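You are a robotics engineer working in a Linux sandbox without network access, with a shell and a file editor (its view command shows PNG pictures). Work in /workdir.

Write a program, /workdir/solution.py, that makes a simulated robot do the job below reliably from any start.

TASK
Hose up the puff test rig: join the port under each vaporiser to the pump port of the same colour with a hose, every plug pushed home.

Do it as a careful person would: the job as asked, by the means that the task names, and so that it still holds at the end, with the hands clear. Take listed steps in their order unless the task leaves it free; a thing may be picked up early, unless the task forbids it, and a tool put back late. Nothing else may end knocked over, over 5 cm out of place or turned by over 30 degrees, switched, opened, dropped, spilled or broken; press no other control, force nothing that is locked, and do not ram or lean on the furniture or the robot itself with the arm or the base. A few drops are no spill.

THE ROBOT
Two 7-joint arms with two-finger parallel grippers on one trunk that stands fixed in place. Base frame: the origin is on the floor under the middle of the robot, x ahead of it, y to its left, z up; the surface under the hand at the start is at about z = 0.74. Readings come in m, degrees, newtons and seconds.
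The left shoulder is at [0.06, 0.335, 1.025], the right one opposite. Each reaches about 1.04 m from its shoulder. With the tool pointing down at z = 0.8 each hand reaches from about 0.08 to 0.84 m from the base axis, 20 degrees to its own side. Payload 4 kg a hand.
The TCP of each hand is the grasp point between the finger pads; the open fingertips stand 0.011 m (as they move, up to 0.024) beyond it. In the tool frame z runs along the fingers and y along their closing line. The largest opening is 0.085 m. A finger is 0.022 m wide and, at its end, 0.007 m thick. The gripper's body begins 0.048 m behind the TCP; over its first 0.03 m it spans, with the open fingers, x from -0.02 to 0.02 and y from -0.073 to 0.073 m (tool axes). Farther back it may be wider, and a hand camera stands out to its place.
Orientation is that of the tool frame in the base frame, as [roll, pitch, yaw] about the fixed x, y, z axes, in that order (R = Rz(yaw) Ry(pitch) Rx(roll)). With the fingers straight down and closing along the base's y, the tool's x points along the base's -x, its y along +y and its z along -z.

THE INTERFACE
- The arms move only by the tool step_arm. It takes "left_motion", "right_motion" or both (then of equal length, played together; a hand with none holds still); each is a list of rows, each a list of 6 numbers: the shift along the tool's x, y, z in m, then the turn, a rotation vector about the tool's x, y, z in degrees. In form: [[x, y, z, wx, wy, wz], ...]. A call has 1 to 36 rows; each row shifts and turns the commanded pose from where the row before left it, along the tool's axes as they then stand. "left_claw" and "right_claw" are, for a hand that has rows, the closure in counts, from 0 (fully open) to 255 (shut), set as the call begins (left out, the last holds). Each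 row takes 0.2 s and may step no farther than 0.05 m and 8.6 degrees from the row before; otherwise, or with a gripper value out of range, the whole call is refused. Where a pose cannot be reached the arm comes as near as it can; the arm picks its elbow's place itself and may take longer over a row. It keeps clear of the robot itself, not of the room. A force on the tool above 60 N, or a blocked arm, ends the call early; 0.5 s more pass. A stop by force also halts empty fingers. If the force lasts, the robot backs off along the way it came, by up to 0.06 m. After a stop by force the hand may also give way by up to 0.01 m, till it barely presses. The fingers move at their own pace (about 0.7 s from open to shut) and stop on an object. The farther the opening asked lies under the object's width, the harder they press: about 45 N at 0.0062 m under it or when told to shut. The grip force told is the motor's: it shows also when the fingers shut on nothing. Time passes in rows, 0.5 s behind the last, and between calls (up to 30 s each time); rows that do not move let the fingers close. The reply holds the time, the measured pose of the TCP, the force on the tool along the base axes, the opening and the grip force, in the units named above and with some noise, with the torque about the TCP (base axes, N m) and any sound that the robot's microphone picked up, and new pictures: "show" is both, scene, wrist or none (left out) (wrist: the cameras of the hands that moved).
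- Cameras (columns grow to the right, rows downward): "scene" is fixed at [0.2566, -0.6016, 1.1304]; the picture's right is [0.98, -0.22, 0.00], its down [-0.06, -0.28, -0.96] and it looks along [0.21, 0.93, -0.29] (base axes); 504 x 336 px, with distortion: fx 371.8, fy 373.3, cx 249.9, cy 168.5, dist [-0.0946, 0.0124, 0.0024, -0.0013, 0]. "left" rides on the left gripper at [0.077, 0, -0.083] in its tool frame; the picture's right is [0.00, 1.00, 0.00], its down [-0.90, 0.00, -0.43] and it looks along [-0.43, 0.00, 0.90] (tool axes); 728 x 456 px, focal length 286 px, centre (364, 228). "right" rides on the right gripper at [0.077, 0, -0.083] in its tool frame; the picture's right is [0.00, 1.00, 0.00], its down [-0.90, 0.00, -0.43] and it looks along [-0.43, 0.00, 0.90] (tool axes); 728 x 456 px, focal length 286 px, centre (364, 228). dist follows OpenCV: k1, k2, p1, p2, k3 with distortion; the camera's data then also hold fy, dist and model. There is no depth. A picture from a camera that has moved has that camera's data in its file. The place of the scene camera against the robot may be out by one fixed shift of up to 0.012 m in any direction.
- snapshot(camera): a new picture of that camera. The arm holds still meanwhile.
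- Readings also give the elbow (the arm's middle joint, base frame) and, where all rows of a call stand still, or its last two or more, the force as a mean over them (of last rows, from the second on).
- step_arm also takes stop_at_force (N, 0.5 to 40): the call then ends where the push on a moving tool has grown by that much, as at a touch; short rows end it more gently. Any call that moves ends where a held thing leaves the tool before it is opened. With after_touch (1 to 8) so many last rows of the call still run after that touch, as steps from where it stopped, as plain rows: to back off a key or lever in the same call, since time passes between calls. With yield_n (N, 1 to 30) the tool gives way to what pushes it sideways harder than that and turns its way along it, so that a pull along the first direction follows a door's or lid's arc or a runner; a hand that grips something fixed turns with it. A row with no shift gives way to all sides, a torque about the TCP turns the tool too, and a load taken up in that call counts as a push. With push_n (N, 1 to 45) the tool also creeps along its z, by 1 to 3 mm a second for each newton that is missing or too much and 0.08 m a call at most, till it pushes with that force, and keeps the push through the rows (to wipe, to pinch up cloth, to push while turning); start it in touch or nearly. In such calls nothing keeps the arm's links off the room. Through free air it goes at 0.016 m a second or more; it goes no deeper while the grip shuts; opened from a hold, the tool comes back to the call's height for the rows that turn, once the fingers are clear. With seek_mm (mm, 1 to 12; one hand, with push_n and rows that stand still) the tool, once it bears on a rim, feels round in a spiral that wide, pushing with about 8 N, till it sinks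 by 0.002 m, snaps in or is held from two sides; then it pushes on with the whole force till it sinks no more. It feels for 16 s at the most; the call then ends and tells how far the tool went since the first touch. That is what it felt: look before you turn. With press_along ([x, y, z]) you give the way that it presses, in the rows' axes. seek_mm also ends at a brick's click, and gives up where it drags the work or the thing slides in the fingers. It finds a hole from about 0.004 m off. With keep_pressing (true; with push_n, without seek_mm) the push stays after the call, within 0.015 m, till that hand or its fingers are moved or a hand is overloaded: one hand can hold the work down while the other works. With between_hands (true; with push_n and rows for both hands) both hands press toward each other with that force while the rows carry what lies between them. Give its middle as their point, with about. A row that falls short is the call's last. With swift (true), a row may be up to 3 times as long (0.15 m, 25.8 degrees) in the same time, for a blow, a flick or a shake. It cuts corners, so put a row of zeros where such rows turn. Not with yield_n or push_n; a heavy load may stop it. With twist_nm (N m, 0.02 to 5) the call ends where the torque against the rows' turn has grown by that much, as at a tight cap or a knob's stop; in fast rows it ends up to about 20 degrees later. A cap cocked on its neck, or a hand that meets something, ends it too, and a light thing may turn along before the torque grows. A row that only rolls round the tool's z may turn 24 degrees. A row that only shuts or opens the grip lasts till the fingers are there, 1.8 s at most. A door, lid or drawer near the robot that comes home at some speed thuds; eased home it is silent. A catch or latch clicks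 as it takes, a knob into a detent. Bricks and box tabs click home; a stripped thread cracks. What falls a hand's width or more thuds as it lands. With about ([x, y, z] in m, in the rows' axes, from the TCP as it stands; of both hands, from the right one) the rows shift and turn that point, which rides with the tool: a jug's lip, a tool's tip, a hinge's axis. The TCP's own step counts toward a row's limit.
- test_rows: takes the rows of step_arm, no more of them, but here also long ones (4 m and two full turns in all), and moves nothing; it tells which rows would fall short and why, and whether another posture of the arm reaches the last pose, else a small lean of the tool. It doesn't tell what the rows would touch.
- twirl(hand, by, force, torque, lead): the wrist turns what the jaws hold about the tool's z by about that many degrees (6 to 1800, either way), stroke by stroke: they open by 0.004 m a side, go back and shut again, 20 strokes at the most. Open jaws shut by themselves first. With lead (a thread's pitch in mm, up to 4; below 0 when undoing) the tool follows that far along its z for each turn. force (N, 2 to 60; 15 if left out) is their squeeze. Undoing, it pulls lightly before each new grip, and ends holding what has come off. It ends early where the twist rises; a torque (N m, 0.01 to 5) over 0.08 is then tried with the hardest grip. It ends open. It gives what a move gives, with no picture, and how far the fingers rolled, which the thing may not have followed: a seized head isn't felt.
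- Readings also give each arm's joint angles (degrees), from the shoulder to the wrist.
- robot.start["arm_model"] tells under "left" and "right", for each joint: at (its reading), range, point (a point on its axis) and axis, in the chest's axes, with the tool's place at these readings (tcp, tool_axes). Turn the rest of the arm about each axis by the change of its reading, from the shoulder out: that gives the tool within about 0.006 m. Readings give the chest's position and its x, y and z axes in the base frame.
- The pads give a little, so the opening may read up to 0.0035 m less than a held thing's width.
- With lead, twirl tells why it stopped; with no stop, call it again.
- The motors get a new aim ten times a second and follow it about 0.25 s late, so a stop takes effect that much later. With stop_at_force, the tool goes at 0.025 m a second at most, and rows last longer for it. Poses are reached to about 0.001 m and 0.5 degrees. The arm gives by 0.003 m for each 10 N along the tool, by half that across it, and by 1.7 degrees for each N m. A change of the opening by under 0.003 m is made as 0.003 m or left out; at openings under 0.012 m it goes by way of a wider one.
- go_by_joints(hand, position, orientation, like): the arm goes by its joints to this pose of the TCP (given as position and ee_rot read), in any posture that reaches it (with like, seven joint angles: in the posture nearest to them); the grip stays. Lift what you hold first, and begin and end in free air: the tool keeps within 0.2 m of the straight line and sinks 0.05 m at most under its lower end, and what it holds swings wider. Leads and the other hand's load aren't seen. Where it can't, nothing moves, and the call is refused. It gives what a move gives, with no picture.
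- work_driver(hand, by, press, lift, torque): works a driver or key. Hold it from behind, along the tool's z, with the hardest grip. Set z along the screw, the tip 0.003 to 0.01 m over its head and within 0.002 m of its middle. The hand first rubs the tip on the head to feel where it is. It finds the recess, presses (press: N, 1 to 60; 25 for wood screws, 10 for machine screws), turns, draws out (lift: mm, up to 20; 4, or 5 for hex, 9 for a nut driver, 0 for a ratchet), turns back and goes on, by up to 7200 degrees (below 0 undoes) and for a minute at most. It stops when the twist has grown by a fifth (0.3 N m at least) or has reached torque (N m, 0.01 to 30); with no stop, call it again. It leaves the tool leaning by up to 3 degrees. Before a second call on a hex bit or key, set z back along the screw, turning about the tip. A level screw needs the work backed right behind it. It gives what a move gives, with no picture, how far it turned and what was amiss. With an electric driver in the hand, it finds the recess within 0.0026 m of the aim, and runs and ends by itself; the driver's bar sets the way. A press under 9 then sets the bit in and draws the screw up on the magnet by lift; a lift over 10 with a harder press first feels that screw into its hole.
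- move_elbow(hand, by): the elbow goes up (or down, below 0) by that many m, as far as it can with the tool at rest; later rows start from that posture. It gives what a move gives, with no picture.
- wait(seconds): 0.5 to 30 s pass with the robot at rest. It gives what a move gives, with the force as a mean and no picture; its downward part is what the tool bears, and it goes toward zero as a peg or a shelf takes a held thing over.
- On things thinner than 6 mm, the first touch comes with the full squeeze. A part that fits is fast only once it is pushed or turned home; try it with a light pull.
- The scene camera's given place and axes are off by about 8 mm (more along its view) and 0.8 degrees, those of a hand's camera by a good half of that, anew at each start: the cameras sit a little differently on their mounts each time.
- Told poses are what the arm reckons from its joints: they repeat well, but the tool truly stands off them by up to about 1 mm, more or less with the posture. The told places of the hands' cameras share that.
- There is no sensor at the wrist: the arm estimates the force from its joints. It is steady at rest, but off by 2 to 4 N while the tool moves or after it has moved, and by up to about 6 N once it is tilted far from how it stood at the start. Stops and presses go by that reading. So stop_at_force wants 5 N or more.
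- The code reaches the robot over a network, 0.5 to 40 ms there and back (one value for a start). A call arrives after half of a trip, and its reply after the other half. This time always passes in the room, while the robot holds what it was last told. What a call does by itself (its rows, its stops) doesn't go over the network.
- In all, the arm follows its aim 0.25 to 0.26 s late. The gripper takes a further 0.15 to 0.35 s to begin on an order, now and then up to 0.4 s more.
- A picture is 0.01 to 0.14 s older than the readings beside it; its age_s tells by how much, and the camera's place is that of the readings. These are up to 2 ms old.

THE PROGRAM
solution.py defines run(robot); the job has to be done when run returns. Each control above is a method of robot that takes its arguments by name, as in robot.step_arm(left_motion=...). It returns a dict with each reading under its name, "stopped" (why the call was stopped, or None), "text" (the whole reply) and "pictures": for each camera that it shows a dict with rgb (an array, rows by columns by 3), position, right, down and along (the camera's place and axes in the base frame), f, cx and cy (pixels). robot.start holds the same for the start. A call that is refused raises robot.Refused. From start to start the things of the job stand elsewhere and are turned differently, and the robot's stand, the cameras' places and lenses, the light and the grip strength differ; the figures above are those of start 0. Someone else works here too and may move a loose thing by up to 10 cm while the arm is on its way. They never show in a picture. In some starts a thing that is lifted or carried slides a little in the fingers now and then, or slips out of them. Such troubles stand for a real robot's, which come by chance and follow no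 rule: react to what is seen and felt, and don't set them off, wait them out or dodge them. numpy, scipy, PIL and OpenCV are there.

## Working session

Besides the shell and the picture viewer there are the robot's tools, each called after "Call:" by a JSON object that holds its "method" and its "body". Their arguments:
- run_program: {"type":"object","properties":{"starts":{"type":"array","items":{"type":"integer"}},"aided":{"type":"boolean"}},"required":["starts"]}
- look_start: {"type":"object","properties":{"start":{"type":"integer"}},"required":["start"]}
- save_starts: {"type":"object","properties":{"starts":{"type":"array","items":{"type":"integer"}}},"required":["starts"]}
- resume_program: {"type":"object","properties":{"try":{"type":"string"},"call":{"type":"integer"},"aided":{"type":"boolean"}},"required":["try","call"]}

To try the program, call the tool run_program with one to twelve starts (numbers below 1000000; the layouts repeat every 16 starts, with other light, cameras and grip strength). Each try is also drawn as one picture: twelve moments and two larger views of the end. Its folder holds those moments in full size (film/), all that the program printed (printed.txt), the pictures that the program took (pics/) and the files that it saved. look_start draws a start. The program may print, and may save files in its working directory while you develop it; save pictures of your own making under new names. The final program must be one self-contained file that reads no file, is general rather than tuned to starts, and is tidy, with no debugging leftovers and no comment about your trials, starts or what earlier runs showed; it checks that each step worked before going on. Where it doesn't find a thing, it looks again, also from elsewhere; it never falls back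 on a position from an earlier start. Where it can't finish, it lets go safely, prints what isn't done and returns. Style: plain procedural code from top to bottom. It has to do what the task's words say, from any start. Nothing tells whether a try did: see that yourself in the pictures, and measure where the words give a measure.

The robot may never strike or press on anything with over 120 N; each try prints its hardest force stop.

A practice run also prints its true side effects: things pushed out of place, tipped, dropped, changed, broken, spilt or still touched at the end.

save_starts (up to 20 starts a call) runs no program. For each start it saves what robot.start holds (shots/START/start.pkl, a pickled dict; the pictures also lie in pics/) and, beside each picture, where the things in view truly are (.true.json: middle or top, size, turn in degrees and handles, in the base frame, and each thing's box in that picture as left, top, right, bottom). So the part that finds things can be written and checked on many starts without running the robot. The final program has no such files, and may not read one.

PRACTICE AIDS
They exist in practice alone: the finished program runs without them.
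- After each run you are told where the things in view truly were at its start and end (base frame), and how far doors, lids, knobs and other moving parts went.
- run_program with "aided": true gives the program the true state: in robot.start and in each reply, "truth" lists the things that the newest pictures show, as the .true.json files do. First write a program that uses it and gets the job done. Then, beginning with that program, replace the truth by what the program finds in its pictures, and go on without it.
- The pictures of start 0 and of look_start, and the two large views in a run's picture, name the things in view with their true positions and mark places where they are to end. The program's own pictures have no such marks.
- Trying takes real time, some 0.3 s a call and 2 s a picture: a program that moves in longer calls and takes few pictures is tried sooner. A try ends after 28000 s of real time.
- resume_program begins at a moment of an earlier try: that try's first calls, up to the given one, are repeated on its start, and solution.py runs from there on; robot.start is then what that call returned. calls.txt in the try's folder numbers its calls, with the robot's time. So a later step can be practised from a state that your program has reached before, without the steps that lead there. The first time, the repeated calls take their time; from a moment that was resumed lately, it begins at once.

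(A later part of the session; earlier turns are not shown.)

```bash
cd /workdir && ls && ls runs && cat build.sh && wc -l *.py && cat dev.py base.py
```

```text
__pycache__
arm.py
base.py
brief.py
build.sh
cell_lit.py
data.py
dev.py
exp1.py
exp2.py
exp3.py
exp4.py
exp5.py
job.py
mkcell.py
ml.py
mont.py
pics
plan.py
pushes.py
rig.py
runs
see.py
shots
show.sh
solution.py
start0
survey_run.py
t1.py
t10.py
t2.py
t3.py
t4.py
t5.py
t6.py
t7.py
t8.py
t9.py
v
002_start0
003_start0
004_start0
005_start1
005_start2
006_start0
006_start11
006_start12
006_start13
006_start14
006_start15
006_start3
006_start4
006_start7
006_start9
007_start13
008_start9
009_start9
010_start9
011_start13
011_start9
012_start9
013_start9
014_start0
014_start12
014_start13
014_start15
015_start1
015_start14
015_start2
015_start3
015_start4
015_start5
#!/bin/bash
# usage: build.sh last.py
(cat dev.py; sed '/^def dbg/,$d' base.py; for f in rig.py see.py arm.py "$@"; do grep -v -E "^from (base|rig|see|arm|plan|job) import" $f; done) > solution.py
python3 -m py_compile solution.py
    98 arm.py
    83 base.py
    24 brief.py
     8 cell_lit.py
    23 data.py
    30 dev.py
    58 exp1.py
    24 exp2.py
    72 exp3.py
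    20 exp4.py
    14 exp5.py
   310 job.py
    10 mkcell.py
     9 ml.py
    14 mont.py
   140 plan.py
    12 pushes.py
    89 rig.py
   153 see.py
   866 solution.py
    27 survey_run.py
    59 t1.py
    12 t10.py
    10 t2.py
    10 t3.py
    23 t4.py
    33 t5.py
    27 t6.py
    31 t7.py
    23 t8.py
    31 t9.py
  2343 total
import pickle, time
LOG = []
def dbg(*a):
    with open('dbg.txt', 'a') as f: print(*a, file=f)
class Spy:
    def __init__(s, robot):
        s.robot = robot; s.start = robot.start; s.Refused = robot.Refused
    def __getattr__(s, name):
        def call(**kw):
            import sys
            f = sys._getframe(1); tag = []
            while f and len(tag) < 5 and f.f_code.co_name != 'run':
                if f.f_code.co_name not in ('go', 'nudge', 'play', 'grip', '<dictcomp>', '<listcomp>'): tag.append(f.f_code.co_name)
                f = f.f_back
            tag = tag[0] if tag else 'run'
            try: r = getattr(s.robot, name)(**kw)
            except Exception as e:
                dbg('REFUSED', tag, name, e); raise
            LOG.append((tag, r))
            hands = [h for h in ('left', 'right') if h + '_motion' in kw or kw.get('hand') == h] or ['left', 'right']
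            for h in hands:
                if h + '_position' in r:
                    dbg(len(LOG), tag, h[0], *r[h + '_position'], '|', *r[h + '_ee_rot'], 'F', *r.get(h + '_mean force', r[h + '_wrist_force']), 'w', r[h + '_grip_width'], 't', r['time_s'], (r["stopped"] or "")[11:50])
            extra = [l for l in r['text'].split('\n') if not l.startswith(('left_', 'right_', 'chest', 'time_s', 'left joints', 'right joints', 'pictures', 'stopped'))]
            if extra: dbg('    ', extra)
            return r
        return call
def dev_run(main, robot):
    try: main(Spy(robot))
    finally: pickle.dump(LOG, open('log.pkl', 'wb'))
import time, pickle
import numpy as np
import cv2
from scipy.spatial.transform import Rotation as Rot

DOWN = np.diag([-1.0, 1.0, -1.0])

def tool_axes(yaw=0.0, lean=0.0):
    return Rot.from_euler('z', yaw, degrees=True).as_matrix() @ Rot.from_euler('y', -lean, degrees=True).as_matrix() @ DOWN

def pose_of(r, hand):
    return np.array(r[hand + '_position'], float), Rot.from_euler('xyz', r[hand + '_ee_rot'], degrees=True).as_matrix()

def rows_between(p0, R0, p1, R1, n=None, step=0.04, turn=7.5):
    w = Rot.from_matrix(R0.T @ R1).as_rotvec()
    if n is None:
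        n = max(1, int(np.ceil(np.linalg.norm(p1 - p0) / step)), int(np.ceil(np.degrees(np.linalg.norm(w)) / turn)))
    rows = []
    for i in range(n):
        R = R0 @ Rot.from_rotvec(w * i / n).as_matrix()
        rows.append([*(R.T @ (p1 - p0) / n), *np.degrees(w / n)])
    return [[float(v) for v in r] for r in rows]

def arm_pose(model, q, chest):
    """Tool place, tool axes, joint points and joint axes for the joint angles q (degrees)."""
    R, t = np.eye(3), np.zeros(3)
    points, axes = [], []
    for at, point, axis, angle in zip(model['at'], model['point'], model['axis'], q):
        points.append(R @ point + t)
        axes.append(R @ axis)
        T = Rot.from_rotvec(np.radians(angle - at) * np.array(axis) / np.linalg.norm(axis)).as_matrix()
        t = R @ (point - T @ point) + t
        R = R @ T
    return R @ model['tcp'] + t + chest, R @ np.array(model['tool_axes']).T, np.array(points) + chest, np.array(axes)

def solve_arm(model, chest, p, R, q0, rest=None, n=40):
    q = np.array(q0, float)
    for _ in range(n):
        pp, RR, pts, ax = arm_pose(model, q, chest)
        e = np.r_[p - pp, 0.3 * Rot.from_matrix(R @ RR.T).as_rotvec()]
        J = np.vstack([np.cross(ax, pp - pts).T, 0.3 * ax.T])
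        Ji = J.T @ np.linalg.inv(J @ J.T + 1e-4 * np.eye(6))
        dq = Ji @ e
        if rest is not None:
            dq += (np.eye(7) - Ji @ J) @ (0.3 * np.radians(rest - q) * np.array([0, 0, 1, 0, 0, 0, 0]))
        q += np.degrees(dq) / max(1, np.abs(dq).max() / 0.3)
    return q, np.linalg.norm(e)

def tool_axes(yaw=0.0, lean=0.0, roll=0.0):
    return Rot.from_euler('ZXY', [yaw, roll, -lean], degrees=True).as_matrix() @ DOWN

def dbg(*a):
    with open('dbg.txt', 'a') as f: print(*a, file=f)

class X:
    def __init__(s, robot):
        s.robot = robot; s.r = robot.start; s.log = []; s.model = robot.start.get('arm_model')
    def note(s, r, tag, hands):
        s.r = r; s.log.append((tag, r))
        for h in hands:
            dbg(len(s.log), tag, h, r[h + '_position'], r[h + '_ee_rot'], 'F', r[h + '_wrist_force'], 'w', r[h + '_grip_width'], r[h + '_gripper_force'], r['stopped'], r['time_s'], [round(v) for v in r[h + '_joint angles']])
        extra = [l for l in r['text'].split('\n') if not l.startswith(('left_', 'right_', 'chest', 'time_s', 'left joints', 'right joints'))]
        if extra: dbg('    ', extra)
        return r
    def go(s, tag='', still=2, step=0.04, show='none', **kw):
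        tg = {h: kw.pop(h) for h in ('left', 'right') if h in kw}
        n = max(len(rows_between(*pose_of(s.r, h), np.array(t[0], float), t[1], step=step)) for h, t in tg.items())
        for h, t in tg.items():
            kw[h + '_motion'] = rows_between(*pose_of(s.r, h), np.array(t[0], float), t[1], n=n) + [[0.0] * 6] * still
        return s.note(s.robot.step_arm(show=show, **kw), tag, tg)
    def shift(s, tag='', n=1, still=2, show='none', **kw):
        tg = {h: kw.pop(h) for h in ('left', 'right') if h in kw}
        for h, d in tg.items():
            R = pose_of(s.r, h)[1]
            kw[h + '_motion'] = [[*map(float, R.T @ np.array(d, float) / n), 0, 0, 0]] * n + [[0.0] * 6] * still
        return s.note(s.robot.step_arm(show=show, **kw), tag, tg)
    def joints(s, hand, p, R, j3=-30):
        q0 = np.array([0, 40, j3, 100, 30, 40, 120.])
        q, e = solve_arm(s.model[hand], np.array(s.r['chest position']), np.array(p), R, q0, rest=q0)
        r = s.robot.go_by_joints(hand=hand, position=list(p), orientation=Rot.from_matrix(R).as_euler('xyz', degrees=True).tolist(), like=q.tolist())
        return s.note(r, 'joints', [hand])
    def save(s):
        pickle.dump(s.log, open('log.pkl', 'wb'))
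```

```bash
cd /workdir && cat rig.py see.py
```

```text
from base import *
from scipy.optimize import least_squares
TABLE = 0.74
PORT_HEIGHT = 0.045
PORT_PITCH = 0.036
UP = np.array([0.0, 0.0, 1.0])

def camera(pic, mount):
    axes = np.array([pic['right'], pic['down'], pic['along']], float).T
    return {'rgb': pic['rgb'], 'at': pic['position'] + axes @ mount[3:], 'axes': axes @ Rot.from_rotvec(mount[:3]).as_matrix(),
            'f': pic['f'], 'centre': np.array([pic['cx'], pic['cy']]) - 0.5}

def project(cam, points):
    c = (np.asarray(points) - cam['at']) @ cam['axes']
    return cam['centre'] + cam['f'] * c[..., :2] / np.maximum(c[..., 2:], 1e-3)

def sight(cam, pixels):
    uv = (np.asarray(pixels, float) - cam['centre']) / cam['f']
    return np.concatenate([uv, np.ones_like(uv[..., :1])], -1) @ cam['axes'].T

def on_level(cam, pixels, z):
    rays = sight(cam, pixels)
    return cam['at'] + rays * (z - cam['at'][2]) / np.minimum(rays[..., 2:], -1e-3)

def hue_gap(a, b):
    return np.abs((a - b + 180) % 360 - 180)

def find_discs(cam):
    hsv = cv2.cvtColor(cv2.GaussianBlur(cam['rgb'].astype(np.float32) / 255, (0, 0), 0.7), cv2.COLOR_RGB2HSV)
    chroma = hsv[..., 1] * hsv[..., 2]
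    discs = []
    for least in (0.4, 0.52, 0.3):
        mask = ((hsv[..., 1] > least) & (chroma > 0.25 * least)).astype(np.uint8)
        for contour in cv2.findContours(mask, cv2.RETR_LIST, cv2.CHAIN_APPROX_NONE)[0]:
            if not 24 < len(contour) < 400:
                continue
            (u, v), (a, b), angle = cv2.fitEllipse(contour)
            if not a > max(7, 0.3 * b) or abs(cv2.contourArea(contour) / (np.pi * a * b / 4) - 1) > 0.025:
                continue
            if any(np.hypot(*(d['pixel'] - (u, v))) < a / 2 for d in discs):
                continue
            box = np.s_[max(0, int(v - b / 2)):int(v + b / 2) + 2, max(0, int(u - b / 2)):int(u + b / 2) + 2]
            vv, uu = np.indices(mask.shape)[(slice(None), *box)]
            c, s = np.cos(np.radians(angle)), np.sin(np.radians(angle))
            radius = 2 * np.hypot(((uu - u) * c + (vv - v) * s) / a, ((vv - v) * c - (uu - u) * s) / b)
            ring, bore = (radius > 0.55) & (radius < 0.85), radius < 0.22
            if not bore.any() or mask[box][ring].mean() < 0.9:
                continue
            colour = np.median(chroma[box][ring])
            if np.median(chroma[box][bore]) > 0.7 * colour or np.median(hsv[box][..., 2][bore]) > np.median(hsv[box][..., 2][ring]):
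                continue
            weight = np.clip((0.85 * colour - chroma[box]) / (0.5 * colour), 0, 1) * (radius < 0.55)
            pixel = np.array([(weight * uu).sum(), (weight * vv).sum()]) / weight.sum()
            hue = np.degrees(np.angle(np.exp(1j * np.radians(hsv[box][..., 0][ring])).mean())) % 360
            discs.append({'pixel': pixel, 'hue': hue, 'at': on_level(cam, pixel, TABLE + PORT_HEIGHT)})
    return discs

def find_rows(cam):
    discs = find_discs(cam)
    spots = np.array([d['at'] for d in discs])
    rows = []
    for first in spots:
        for last in spots:
            step = (last - first) / 4
            if step[1] < 0 or abs(np.linalg.norm(step) / PORT_PITCH - 1) > 0.2:
                continue
            gaps = np.linalg.norm(first + np.arange(5)[:, None, None] * step - spots, axis=2)
            hues = np.array([discs[i]['hue'] for i in gaps.argmin(1)])
            if gaps.min(1).max() < 0.005 and np.sort(hue_gap(hues[:, None], hues), 1)[:, 1].min() > 20:
                rows.append({'ports': spots[gaps.argmin(1)], 'hues': hues})
    return rows

def row_ports(x):
    return x[:3] + np.outer(np.arange(5) - 2, [-np.sin(x[3]), np.cos(x[3]), 0]) * x[4]

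def survey_row(pics, row):
    seen = []
    for pic in pics:
        for d in find_discs(camera(pic, np.zeros(6))):
            i = hue_gap(row['hues'], d['hue']).argmin()
            if hue_gap(row['hues'][i], d['hue']) < 20 and np.linalg.norm(d['at'] - row['ports'][i]) < 0.05:
                seen.append((pic, i, d['pixel']))
    def misses(x):
        ports = row_ports(x[6:])
        return np.concatenate([project(camera(pic, x[:6]), ports[i]) - pixel for pic, i, pixel in seen] + [x[:6] / 0.02])
    step = (row['ports'][4] - row['ports'][0]) / 4
    x = np.r_[np.zeros(6), row['ports'].mean(0), np.arctan2(-step[0], step[1]), np.linalg.norm(step)]
    fit = least_squares(misses, x, loss='soft_l1', f_scale=0.5, x_scale=0.01)
    return fit.x, len(seen), np.sqrt(np.mean(fit.fun ** 2))
from rig import *
from scipy.ndimage import map_coordinates
from scipy.optimize import minimize
BODY, TIP, FERRULE = 0.024, 0.012, 0.009
FLATS, CORNERS = 0.013, 0.015
HOSE = 0.40
CELL = 0.001

def heading(yaw):
    yaw = np.radians(yaw)
    return np.stack([np.cos(yaw), np.sin(yaw), np.zeros_like(yaw)], -1)

def rig_boxes(rows):
    """The pump and the rack as (centre, axes, low corner, high corner)."""
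    shapes = [((-0.003, -0.112, -0.045), (0.1, 0.112, -0.042)), ((0, -0.097, -0.045), (0.1, 0.097, 0.021)), ((0.013, -0.097, 0), (0.1, 0.097, 0.125))]
    return [(row['ports'].mean(0), Rot.from_euler('z', row['yaw'], degrees=True).as_matrix(), np.array(low), np.array(high)) for row in rows for low, high in shapes]

def sample(image, pixels):
    pixels = np.asarray(pixels)
    return map_coordinates(image, [pixels[..., 1].ravel(), pixels[..., 0].ravel()], order=1, mode='nearest').reshape(pixels.shape[:-1])

def at(view, name, points):
    return sample(view[name], (np.asarray(points)[..., :2] - view['origin']) / CELL)

def shades(cam):
    """Brightness and yellowness of a picture: plugs are warm white with brass ends, hoses are cold white."""
    rgb = cv2.GaussianBlur(cam['rgb'].astype(np.float32), (0, 0), 0.7)
    grey = rgb.mean(2)
    return {'grey': grey, 'warm': (rgb[..., :2].mean(2) - rgb[..., 2]) / (grey + 20)}

def top_view(cam, boxes, centre, half):
    origin = np.asarray(centre[:2]) - half
    xs, ys = (origin[i] + np.arange(int(2 * half[i] / CELL)) * CELL for i in (0, 1))
    level = TABLE + 0.004
    uv = project(cam, np.stack([*np.meshgrid(xs, ys), np.full((len(ys), len(xs)), level)], -1)).astype(np.float32)
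    grey = cam['rgb'].astype(np.float32).mean(2)
    flat = cv2.remap(grey, uv[..., 0], uv[..., 1], cv2.INTER_LINEAR, borderMode=cv2.BORDER_REPLICATE)
    known = ((uv > 0) & (uv < grey.shape[::-1])).all(2).astype(np.uint8)
    for middle, axes, low, high in boxes:
        corners = middle + np.where(np.indices((2, 2, 2)).reshape(3, 8).T, high, low) @ axes.T
        rays = corners - cam['at']
        shadow = cam['at'] + rays * (level - cam['at'][2]) / np.minimum(rays[:, 2:], -0.02)
        shadow = np.vstack([shadow, corners])
        cv2.fillConvexPoly(known, cv2.convexHull(((shadow[:, :2] - origin) / CELL).astype(np.int32)), 0)
    usual = np.median(flat[known > 0]) if known.any() else 128.0
    small = cv2.resize(np.where(known & (flat > 0.5 * usual), flat, usual), None, fx=0.25, fy=0.25, interpolation=cv2.INTER_NEAREST)
    ground = cv2.GaussianBlur(cv2.medianBlur(small.astype(np.uint8), 15).astype(np.float32), (0, 0), 2)
    ground = cv2.resize(ground, flat.shape[::-1]) + 1
    light = np.where(known, np.maximum(cv2.GaussianBlur(flat, (0, 0), 0.8) / ground - 1, -0.1), 0).astype(np.float32)
    return {'origin': origin, 'light': light, 'ground': ground, 'known': known.astype(np.float32), 'cam': cam, **shades(cam)}

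def plug_cues(view, x, gap):
    """How well the outline and the two brass ends of a plug lying at x = (x, y, yaw) show in the picture."""
    cam, along, across = view['cam'], heading(x[2]), heading(x[2] + 90)
    centre = np.array([x[0], x[1], TABLE + FLATS / 2])
    section = [(-CORNERS / 2, 0), (-CORNERS / 4, FLATS / 2), (CORNERS / 4, FLATS / 2), (CORNERS / 2, 0)]
    corners = np.array([centre + s * BODY / 2 * along + t * across + z * UP for s in (-1, 1) for t, z in section])
    hull = cv2.convexHull(project(cam, corners).astype(np.float32))[:, 0].astype(float)
    sides = np.roll(hull, -1, 0) - hull
    lengths = np.linalg.norm(sides, axis=1) + 1e-9
    out = gap * (sides / lengths[:, None]) @ [[0, -1], [1, 0]]
    points = hull[:, None] + sides[:, None] * np.linspace(0.1, 0.9, 7)[:, None]
    step = sample(view['grey'], points - out[:, None]) - sample(view['grey'], points + out[:, None])
    outline = np.tanh(step / at(view, 'ground', centre) / 0.3).mean(1) @ lengths / lengths.sum()
    spots = centre + np.array([-20, -18, -16, -8, -4, 0, 4, 8, 16, 18, 20])[:, None] * 0.001 * along
    spots[3:8] += UP * 0.004
    width = np.array([6, 6, 6, 10, 10, 10, 10, 10, 6, 6, 6])[:, None] * 0.001 * across
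    warm = [sample(view['warm'], project(cam, spots + k * width)) for k in (-0.3, 0, 0.3, -1, 1)]
    warm = np.mean(warm[:3], 0) - np.mean(warm[3:], 0)
    return outline, np.tanh(np.r_[warm[:3], warm[8:]] / 0.1).mean(), np.tanh(warm[3:8] / 0.06).mean()

def fit_plug(view, xy, yaw):
    scale = view['cam']['f'] / np.linalg.norm(view['cam']['at'] - [*xy, TABLE])
    x, unit = np.array([*xy, yaw]), np.array([0.0015, 0.0015, 5])
    for gap in (max(2.0, 0.002 * scale), 1.3):
        best = minimize(lambda d: -np.dot(plug_cues(view, x + d * unit, gap), (0.5, 0.3, 0.2)), np.zeros(3), method='Nelder-Mead',
                        options={'initial_simplex': np.vstack([np.zeros(3), np.eye(3)]), 'xatol': 0.07, 'fatol': 0.01})
        x = x + best.x * unit
    centre = np.array([x[0], x[1], TABLE + FLATS / 2])
    tails = [max(at(view, 'light', centre + side * (0.021 * heading(x[2]) + np.outer(np.linspace(0.003, 0.02, 8), heading(x[2] + bend)))).clip(0, 0.3).mean()
                 for bend in (-16, -8, 0, 8, 16)) for side in (1, -1)]
    yaw = x[2] + (180 if tails[0] > tails[1] else 0)
    return {'at': centre, 'yaw': (yaw + 180) % 360 - 180, 'score': -best.fun, 'tail': max(tails), 'nose': min(tails), 'cues': plug_cues(view, x, 1.3)}

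def find_plugs(view):
    white = np.clip(view['light'] / 0.2, 0, 1)
    half = cv2.resize(white, None, fx=0.5, fy=0.5, interpolation=cv2.INTER_AREA)
    yy, xx = np.mgrid[-11:12, -11:12] * 2 * CELL
    yaws = np.arange(0, 180, 15.0)
    fits = []
    for c, s, _ in heading(yaws):
        along, across = np.abs(xx * c + yy * s), np.abs(yy * c - xx * s)
        body = (along < BODY / 2) & (across < FLATS / 2)
        around = (along < BODY / 2 + 0.008) & (across < 0.013) & ((across > 0.009) | ((along > BODY / 2 + 0.003) & (across > 0.004)))
        fits.append(cv2.filter2D(half, -1, (body / body.sum() - 0.7 * around / around.sum()).astype(np.float32)))
    best, turn = np.max(fits, 0), np.argmax(fits, 0)
    peaks = np.argwhere((best > 0.5) & (best == cv2.dilate(best, np.ones((7, 7)))))
    plugs = []
    for i, j in sorted(peaks, key=lambda p: -best[tuple(p)])[:25]:
        plug = fit_plug(view, view['origin'] + (2 * np.array([j, i]) + 0.5) * CELL, yaws[turn[i, j]])
        plug['blob'] = best[i, j]
        if plug['score'] > 0.5 and all(np.linalg.norm(plug['at'] - other['at']) > 0.011 for other in plugs):
            plugs.append(plug)
    return plugs

def join_views(left, right, y):
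    """One map of the table from the two hands' views, each on its own side of y."""
    ys = left['origin'][1] + np.arange(left['light'].shape[0])[:, None] * CELL
    share = np.clip(0.5 + (ys - y) / 0.02, 0.001, 0.999)
    a, b = share * left['known'], (1 - share) * right['known']
    light = ((a * left['light'] + b * right['light']) / (a + b + 1e-9)).astype(np.float32)
    ridge = cv2.GaussianBlur(light, (0, 0), 1.0) - 0.7 * cv2.GaussianBlur(light, (0, 0), 4.0)
    ridge = np.clip(ridge / (0.35 * np.percentile(light, 98.5) + 0.02), 0, 1.2)
    return {'origin': left['origin'], 'light': light, 'ridge': ridge, 'known': np.maximum(left['known'], right['known'])}

def trace_hose(table, plug, plugs):
    """Follows the hose from a plug; gives for each other plug that it may end at the cost and the path."""
    step, bends = 0.005, np.array([-15, -9, -4, 0, 4, 9, 15.0])
    rear = (BODY / 2 + FERRULE)
    spots = np.array([plug['at'] - rear * heading(plug['yaw'])])
    yaws, costs, paths = np.array([plug['yaw'] + 180]), np.zeros(1), spots[:, None]
    ends = {}
    for n in range(1, int(1.08 * HOSE / step)):
        yaws = (yaws[:, None] + bends).ravel()
        parent = np.repeat(np.arange(len(spots)), len(bends))
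        spots = spots[parent] + step * heading(yaws)
        seen = (at(table, 'ridge', spots) + at(table, 'ridge', spots - step / 2 * heading(yaws))) / 2
        costs = (costs[:, None] + (bends / 15) ** 2).ravel() + 2 * np.clip(1 - seen, 0, 1) ** 2
        order = np.argsort(costs)
        cells = np.column_stack([spots[order, :2] / 0.003, yaws[order] / 8]).round()
        keep = order[np.sort(np.unique(cells @ [1e6, 1e3, 1], return_index=True)[1])[:250]]
        spots, yaws, costs = spots[keep], yaws[keep], costs[keep]
        paths = np.concatenate([paths[parent[keep]], spots[:, None]], 1)
        for k, other in enumerate(plugs):
            if other is not plug and n * step > 0.9 * HOSE:
                miss = np.linalg.norm(spots - other['at'] + rear * heading(other['yaw']), axis=1)
                total = costs + (miss / 0.003) ** 2 + (hue_gap(yaws, other['yaw']) / 12) ** 2 + ((n * step - HOSE) / 0.006) ** 2
                if total.min() < ends.get(k, (np.inf,))[0]:
                    ends[k] = (total.min(), paths[total.argmin()])
    return ends

def pair_up(costs, free, alone=40):
    """The cheapest way to pair the plugs; a plug may stay alone at a price."""
    if len(free) < 2:
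        return alone * len(free), []
    first, rest = free[0], free[1:]
    total, pairs = pair_up(costs, rest)
    best = (total + alone, pairs)
    for other in rest:
        if costs[first, other] < 2 * alone:
            total, pairs = pair_up(costs, [k for k in rest if k != other])
            best = min(best, (total + costs[first, other], pairs + [(first, other)]))
    return best
```

```bash
cd /workdir && cat arm.py plan.py
```

```text
from see import *
SIDE = {'left': 1, 'right': -1}
LEAN = 20.0
FINGER = 0.0235
AHEAD = np.array([1.0, 0.0, 0.0])

def angles_of(hand, axes):
    """Yaw, lean and roll of a tool; the yaw counts on past a half turn the way that this hand's wrist can go."""
    yaw, roll, pitch = Rot.from_matrix(axes @ DOWN).as_euler('ZXY', degrees=True)
    return np.array([reachable_yaw(hand, yaw), -pitch, roll])

def reachable_yaw(hand, yaw):
    return SIDE[hand] * ((SIDE[hand] * yaw + 45) % 360 - 45)

def play(cell, rows, still=2, show='none', **options):
    """Plays each hand's rows, in as many calls as it takes."""
    rows = {hand: [[float(v) for v in row] for row in motion] + [[0.0] * 6] * still for hand, motion in rows.items()}
    count = len(next(iter(rows.values())))
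    for first in range(0, count, 36):
        motions = {hand + '_motion': motion[first:first + 36] for hand, motion in rows.items()}
        cell['now'] = cell['robot'].step_arm(show=show if first + 36 >= count else 'none', **motions, **options)
        if cell['now']['stopped']:
            break
    return cell['now']

def go(cell, goals, step=0.04, **options):
    """Moves the hands straight to their goals, each a position and angles (yaw, lean, roll)."""
    ways, count = {}, 1
    for hand, (position, angles) in goals.items():
        start, axes = pose_of(cell['now'], hand)
        ways[hand] = np.r_[start, angles_of(hand, axes)], np.r_[position, reachable_yaw(hand, angles[0]), angles[1:]]
        change = ways[hand][1] - ways[hand][0]
        count = max(count, np.linalg.norm(change[:3]) / step, np.linalg.norm(change[3:]) / 6.5)
    rows = {}
    for hand, way in ways.items():
        poses = [(pose[:3], tool_axes(*pose[3:])) for pose in np.linspace(*way, int(np.ceil(count)) + 1)]
        rows[hand] = [np.r_[a.T @ (q - p), Rot.from_matrix(a.T @ b).as_rotvec(degrees=True)] for (p, a), (q, b) in zip(poses, poses[1:])]
    return play(cell, rows, **options)

def nudge(cell, shifts, step=0.04, **options):
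    """Shifts the hands along the base axes without turning them."""
    count = max(1, int(np.ceil(max(np.linalg.norm(shift) for shift in shifts.values()) / step)))
    return play(cell, {hand: [np.r_[pose_of(cell['now'], hand)[1].T @ shift / count, 0, 0, 0]] * count for hand, shift in shifts.items()}, **options)

def claws(hands, opening):
    return {hand + '_claw': int(np.clip(round(np.interp(opening, [0, 0.0257, 0.085], [255, 180, 0])), 0, 255)) for hand in hands}

def grip(cell, hands, opening, **options):
    return play(cell, {hand: [] for hand in hands}, still=5, **claws(hands, opening), **options)

def ready_posture(cell):
    """Brings each arm into the posture from which its wrist can turn from facing the rig to facing outward and beyond."""
    robot, usual = cell['robot'], np.array([0, 40, -30, 100, 30, 40, 120.0])
    waiting = ['right', 'left']
    for hand in waiting * 2:
        position, axes = np.array([0.45, 0.03 + SIDE[hand] * 0.19, 1.0]), tool_axes(SIDE[hand] * 15, 15)
        like = solve_arm(robot.start['arm_model'][hand], np.array(robot.start['chest position']), position, axes, usual, usual)[0]
        try:
            if hand in waiting:
                cell['now'] = robot.go_by_joints(hand=hand, position=position.tolist(), orientation=Rot.from_matrix(axes).as_euler('xyz', degrees=True).tolist(), like=like.tolist())
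                waiting.remove(hand)
        except robot.Refused:
            continue
    return not waiting

def find_rig(cell):
    """Looks from several places till both rows of ports have been seen; each hand gets the row on its side."""
    rows = []
    for x, y, lean in [(0.46, 0.06, 35), (0.44, -0.04, 42), (0.44, 0.16, 42), (0.36, 0.06, 30), (0.5, 0.06, 45)]:
        now = go(cell, {hand: ([x, y + side * 0.14, 0.94], (0, lean, 0)) for hand, side in SIDE.items()}, show='wrist', **claws(SIDE, 0.085))
        for hand in SIDE:
            for row in find_rows(camera(now['pictures'][hand], np.zeros(6))):
                if all(np.linalg.norm(row['ports'][2] - other['ports'][2]) > 0.1 for other in rows):
                    rows.append(row)
        if len(rows) == 2:
            return dict(zip(SIDE, sorted(rows, key=lambda row: -row['ports'][2, 1])))
    return None

def survey_rig(cell, rows):
    """Views each row from six sides, and from that fixes the ports' places and how the camera sits on its mount."""
    pics = {hand: [] for hand in SIDE}
    for back, up, yaw, lean, roll in [(0.06, 0.09, 0, 40, 0), (0.05, 0.06, 45, 20, 0), (0.05, 0.07, 20, 5, 20), (0.04, 0.08, 15, -10, 0), (0.05, 0.06, -20, 15, -15), (0.045, 0.04, 5, 20, 0)]:
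        now = go(cell, {hand: (rows[hand]['ports'][2] + [-back, side * 0.03, up], (side * yaw, lean, -side * roll)) for hand, side in SIDE.items()}, show='wrist')
        for hand in SIDE:
            pics[hand].append(now['pictures'][hand])
    cell['mount'], cell['rows'] = {}, {}
    for hand in SIDE:
        x, count, miss = survey_row(pics[hand], rows[hand])
        dbg('survey', hand, count, round(miss, 2), x[6:].round(4))
        if count < 12 or miss > 1.0:
            return False
        cell['mount'][hand] = x[:6]
        cell['rows'][hand] = {'ports': row_ports(x[6:]), 'yaw': np.degrees(x[9]), 'hues': rows[hand]['hues']}
    cell['boxes'] = rig_boxes(cell['rows'].values())
    cell['middle'] = np.mean([row['ports'][2] for row in cell['rows'].values()], 0)
    LOG.append(('cell', {k: cell[k] for k in ('mount', 'rows', 'boxes', 'middle')}))
    return True

from arm import *
from itertools import product
ASTRIDE = 0.0205
SET_BACK = 0.0045

def look_over(cell):
    """Looks down on the table with both cameras; gives the loose plugs, which of them share a hose, and what lies about."""
    middle = cell['middle']
    now = go(cell, {hand: ([middle[0] - 0.104, middle[1] + side * 0.13, 0.97], (0, -8, 0)) for hand, side in SIDE.items()}, show='wrist', **claws(SIDE, ASTRIDE))
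    return read_table(cell, now['pictures'])

def read_table(cell, pictures):
    middle = cell['middle']
    views = {hand: top_view(camera(pictures[hand], cell['mount'][hand]), cell['boxes'], middle - 0.16 * AHEAD, np.array([0.2, 0.42])) for hand in SIDE}
    for hand, view in views.items():
        bores = [disc['pixel'] for disc in find_discs(view['cam'])]
        for i, pixel in enumerate(project(view['cam'], cell['rows'][hand]['ports'])):
            if near(pixel, bores, 3) and cell['filled'].pop((hand, i), None):
                dbg('NOTE port empty', hand, i)
    plugs = []
    for hand, side in SIDE.items():
        for plug in find_plugs(views[hand]):
            if side * (plug['at'][1] - middle[1]) > -0.005 and not plugged_in(cell, views[hand]['cam'], plug) and all(np.linalg.norm(plug['at'] - other['at']) > 0.011 for other in plugs):
                plugs.append({**plug, 'eye': views[hand]['cam']['at'], 'hose': None})
    table = join_views(views['left'], views['right'], middle[1])
    traces = [trace_hose(table, plug, plugs) for plug in plugs]
    costs = np.full((len(plugs), len(plugs)), np.inf)
    for i, trace in enumerate(traces):
        for k, (cost, path) in trace.items():
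            if not any(near(plugs[i]['at'], pair, 0.012) and near(plugs[k]['at'], pair, 0.012) for pair in cell['strangers']):
                costs[i, k] = cost
    pairs = pair_up(np.minimum(costs, costs.T), list(range(len(plugs))))[1]
    for i, k in pairs:
        plugs[i]['hose'] = plugs[k]['hose'] = (traces[i][k] if costs[i, k] <= costs[k, i] else traces[k][i])[1]
    dbg('plugs', *['%.0f,%.0f,%.0f(%.2f)' % (*(1000 * p['at'][:2]), p['yaw'], p['score']) for p in plugs], 'pairs', [(i, k, round(min(costs[i, k], costs[k, i]))) for i, k in pairs])
    hoses = [dict(zip(SIDE, sorted((plugs[i], plugs[k]), key=lambda plug: -plug['at'][1]))) for i, k in pairs]
    return {'plugs': plugs, 'hoses': hoses, 'litter': hose_points(table, plugs)}

def near(point, others, reach):
    return any(np.linalg.norm((point - other)[:2]) < reach for other in others)

def plugged_in(cell, cam, plug):
    """Whether what looks like a plug on the table is one that sits in a port."""
    seen = on_level(cam, project(cam, plug['at']), TABLE + PORT_HEIGHT)
    return near(seen, [cell['rows'][hand]['ports'][i] - 0.014 * AHEAD for hand, i in cell['filled']], 0.016) or plug['at'][0] > cell['middle'][0] + 0.05

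def in_frame(points, at, yaw):
    """Points as distances along and across a plug."""
    return (points[:, :2] - at[:2]) @ np.array([heading(yaw)[:2], heading(yaw + 90)[:2]]).T

def hose_points(table, plugs):
    """Points of the table that are covered by hose."""
    points = table['origin'] + np.argwhere(table['ridge'] > 0.65)[:, ::-1] * CELL
    for plug in plugs:
        for height in (0.004, 0.009, FLATS):
            shown = plug['at'] + (plug['at'] - plug['eye']) * (height - 0.004) / (plug['eye'][2] - TABLE)
            points = points[(np.abs(in_frame(points, shown, plug['yaw'])) > (0.026, 0.0085 if height < FLATS else 0.006)).any(1)]
    return points

def litter_around(scene, plug, spot):
    """Points of the table near a spot that are covered by hoses and plugs other than this plug and its hose."""
    points = scene['litter'][np.linalg.norm(scene['litter'] - spot[:2], axis=1) < 0.14]
    own = plug['at'] - np.outer(np.linspace(0, 0.035, 8), heading(plug['yaw']))
    own = own if plug['hose'] is None else np.vstack([own, plug['hose']])
    points = points[np.linalg.norm(points[:, None] - own[:, :2], axis=2).min(1) > 0.006]
    shape = [(a, b) for a in np.arange(-0.021, 0.0245, 0.0015) for b in np.linspace(-1, 1, 7) * (0.007 if abs(a) < 0.0125 else 0.0035)]
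    bodies = [other['at'][:2] + np.array(shape) @ [heading(other['yaw'])[:2], heading(other['yaw'] + 90)[:2]] for other in scene['plugs'] if other is not plug]
    return np.vstack([points, *bodies])

def gripper_shell(opening):
    """Points on the outside of a gripper and its camera, in the tool's axes."""
    zs = np.array([-0.16, -0.079, -0.078, -0.0665, -0.0275, -0.0135, FINGER])
    xs = np.array([0.045, 0.04, 0.02, 0.02, 0.019, 0.011, 0.011])
    ys = np.array([0.045, 0.045, 0.062, 0.062, 0.034, 0.008, 0.007]) + opening * np.array([0, 0, 0.1, 0.1, 0.4, 0.5, 0.5])
    rim = np.array([(a, b) for a in np.linspace(-1, 1, 5) for b in np.linspace(-1, 1, 9) if max(abs(a), abs(b)) == 1])
    shell = [np.column_stack([rim * (np.interp(z, zs, xs), np.interp(z, zs, ys)), np.full(len(rim), z)]) for z in np.r_[zs, np.arange(-0.15, 0.02, 0.008)]]
    return np.vstack([*shell, np.column_stack([rim * (0.025, 0.045) + (0.08, 0), np.full(len(rim), -0.075)])])

SHELLS = {opening: gripper_shell(opening) for opening in (0, ASTRIDE)}

def clear_of_rig(cell, pose, margin, opening=ASTRIDE):
    points = pose[0] + SHELLS[opening] @ tool_axes(*pose[1]).T
    plugs = [(cell['rows'][hand]['ports'][i], np.eye(3), np.array([-0.05, -0.007, -0.007]), np.array([0, 0.007, 0.007])) for hand, i in cell['filled']]
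    for centre, axes, low, high in cell['boxes'] + plugs:
        local = (points - centre) @ axes
        if ((local > low - margin) & (local < high + margin)).all(1).any():
            return False
    return True

def grasp_pose(plug, height):
    """The pose in which the fingers stand astride the rear of a plug with their ends that far over the table."""
    ends = plug['at'] - SET_BACK * heading(plug['yaw'])
    ends[2] = TABLE + height + 0.011 * np.sin(np.radians(LEAN))
    return ends - FINGER * tool_axes(plug['yaw'], LEAN)[:, 2], (plug['yaw'], LEAN, 0)

def in_the_way(litter, plug, spare):
    """How much lies where the fingers have to come down."""
    along, across = in_frame(litter, plug['at'], plug['yaw']).T
    return np.sum((along > -0.02 - spare) & (along < 0.006 + spare) & (np.abs(across) < 0.0155 + spare))

def graspable(cell, litter, hand, plug, spare=0.0):
    return (-20 < SIDE[hand] * reachable_yaw(hand, plug['yaw']) < 290 and not near(plug['at'], cell['awkward'], 0.007 + spare)
            and in_the_way(litter, plug, spare) < 6 and clear_of_rig(cell, grasp_pose(plug, 0), 0.003 + 2 * spare))

def hook_pose(cell, scene, hand, plug, way):
    """The most upright pose of the shut fingers beside a plug from which they can push it the given way."""
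    others = [other['at'] for other in scene['plugs'] if other is not plug]
    turns = np.arange((SIDE[hand] * plug['yaw'] + 20) % 90 - 20, 250, 90)
    for tilt, gap, back, turn in product((0, 8, 16, 30), (0.005, 0.002), (0.004, 0.012), turns):
        upright = tool_axes(SIDE[hand] * turn)
        half = upright @ (np.round(way @ upright) * [0.011, 0.007, 0])
        corner = plug['at'] - back * heading(plug['yaw']) - (CORNERS / 2 + gap + tilt * 0.00006) * way
        corner[2] = TABLE + 0.0015
        tip = Rot.from_rotvec(tilt * np.cross(UP, way), degrees=True).as_matrix()
        pose = corner - tip @ (half - FINGER * UP), angles_of(hand, tip @ upright)
        if not near(corner - half, others, 0.018) and clear_of_rig(cell, pose, 0.002, 0):
            return pose
    return None

def plan_push(cell, scene, litter, hand, plug):
    """The easiest push to the side that frees a plug for the fingers: its cost, the fingers' pose and their shift."""
    plans = [(np.inf, None, None)]
    for bearing in (plug['yaw'] + 90, plug['yaw'] - 90):
        way = heading(bearing)
        pose = hook_pose(cell, scene, hand, plug, way)
        along, across = in_frame(litter, plug['at'], bearing).T
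        for reach in np.arange(0.008, 0.1, 0.004) if pose else []:
            moved = {**plug, 'at': plug['at'] + reach * way}
            place = moved['at'] - cell['middle']
            if -0.26 < place[0] and abs(place[1]) < max(0.28, abs(plug['at'][1] - cell['middle'][1]) + 0.01) and graspable(cell, litter[:0], hand, moved, 0.004):
                swept = np.sum((along > 0) & (along < reach + 0.007) & (np.abs(across) < 0.02))
                plans.append((reach + 0.1 * (swept > 20) + 0.1 * min(1, in_the_way(litter, moved, 0.004) / 20), pose, (reach + 0.005) * way))
    return min(plans, key=lambda plan: plan[0])

def free_place(cell, scene, hand, plug, wish):
    """The place nearest to the wished one where a plug can be laid down, tip outward, and taken up again."""
    litter = litter_around(scene, plug, wish)
    shifts = sorted(((x, y, 0) for x in np.arange(-0.024, 0.07, 0.006) for y in np.arange(-0.03, 0.031, 0.015)), key=np.linalg.norm)
    places = [{'at': wish + shift, 'yaw': SIDE[hand] * 90.0} for shift in shifts]
    return next((place for place in places if graspable(cell, litter, hand, place, 0.005)), places[0])
```

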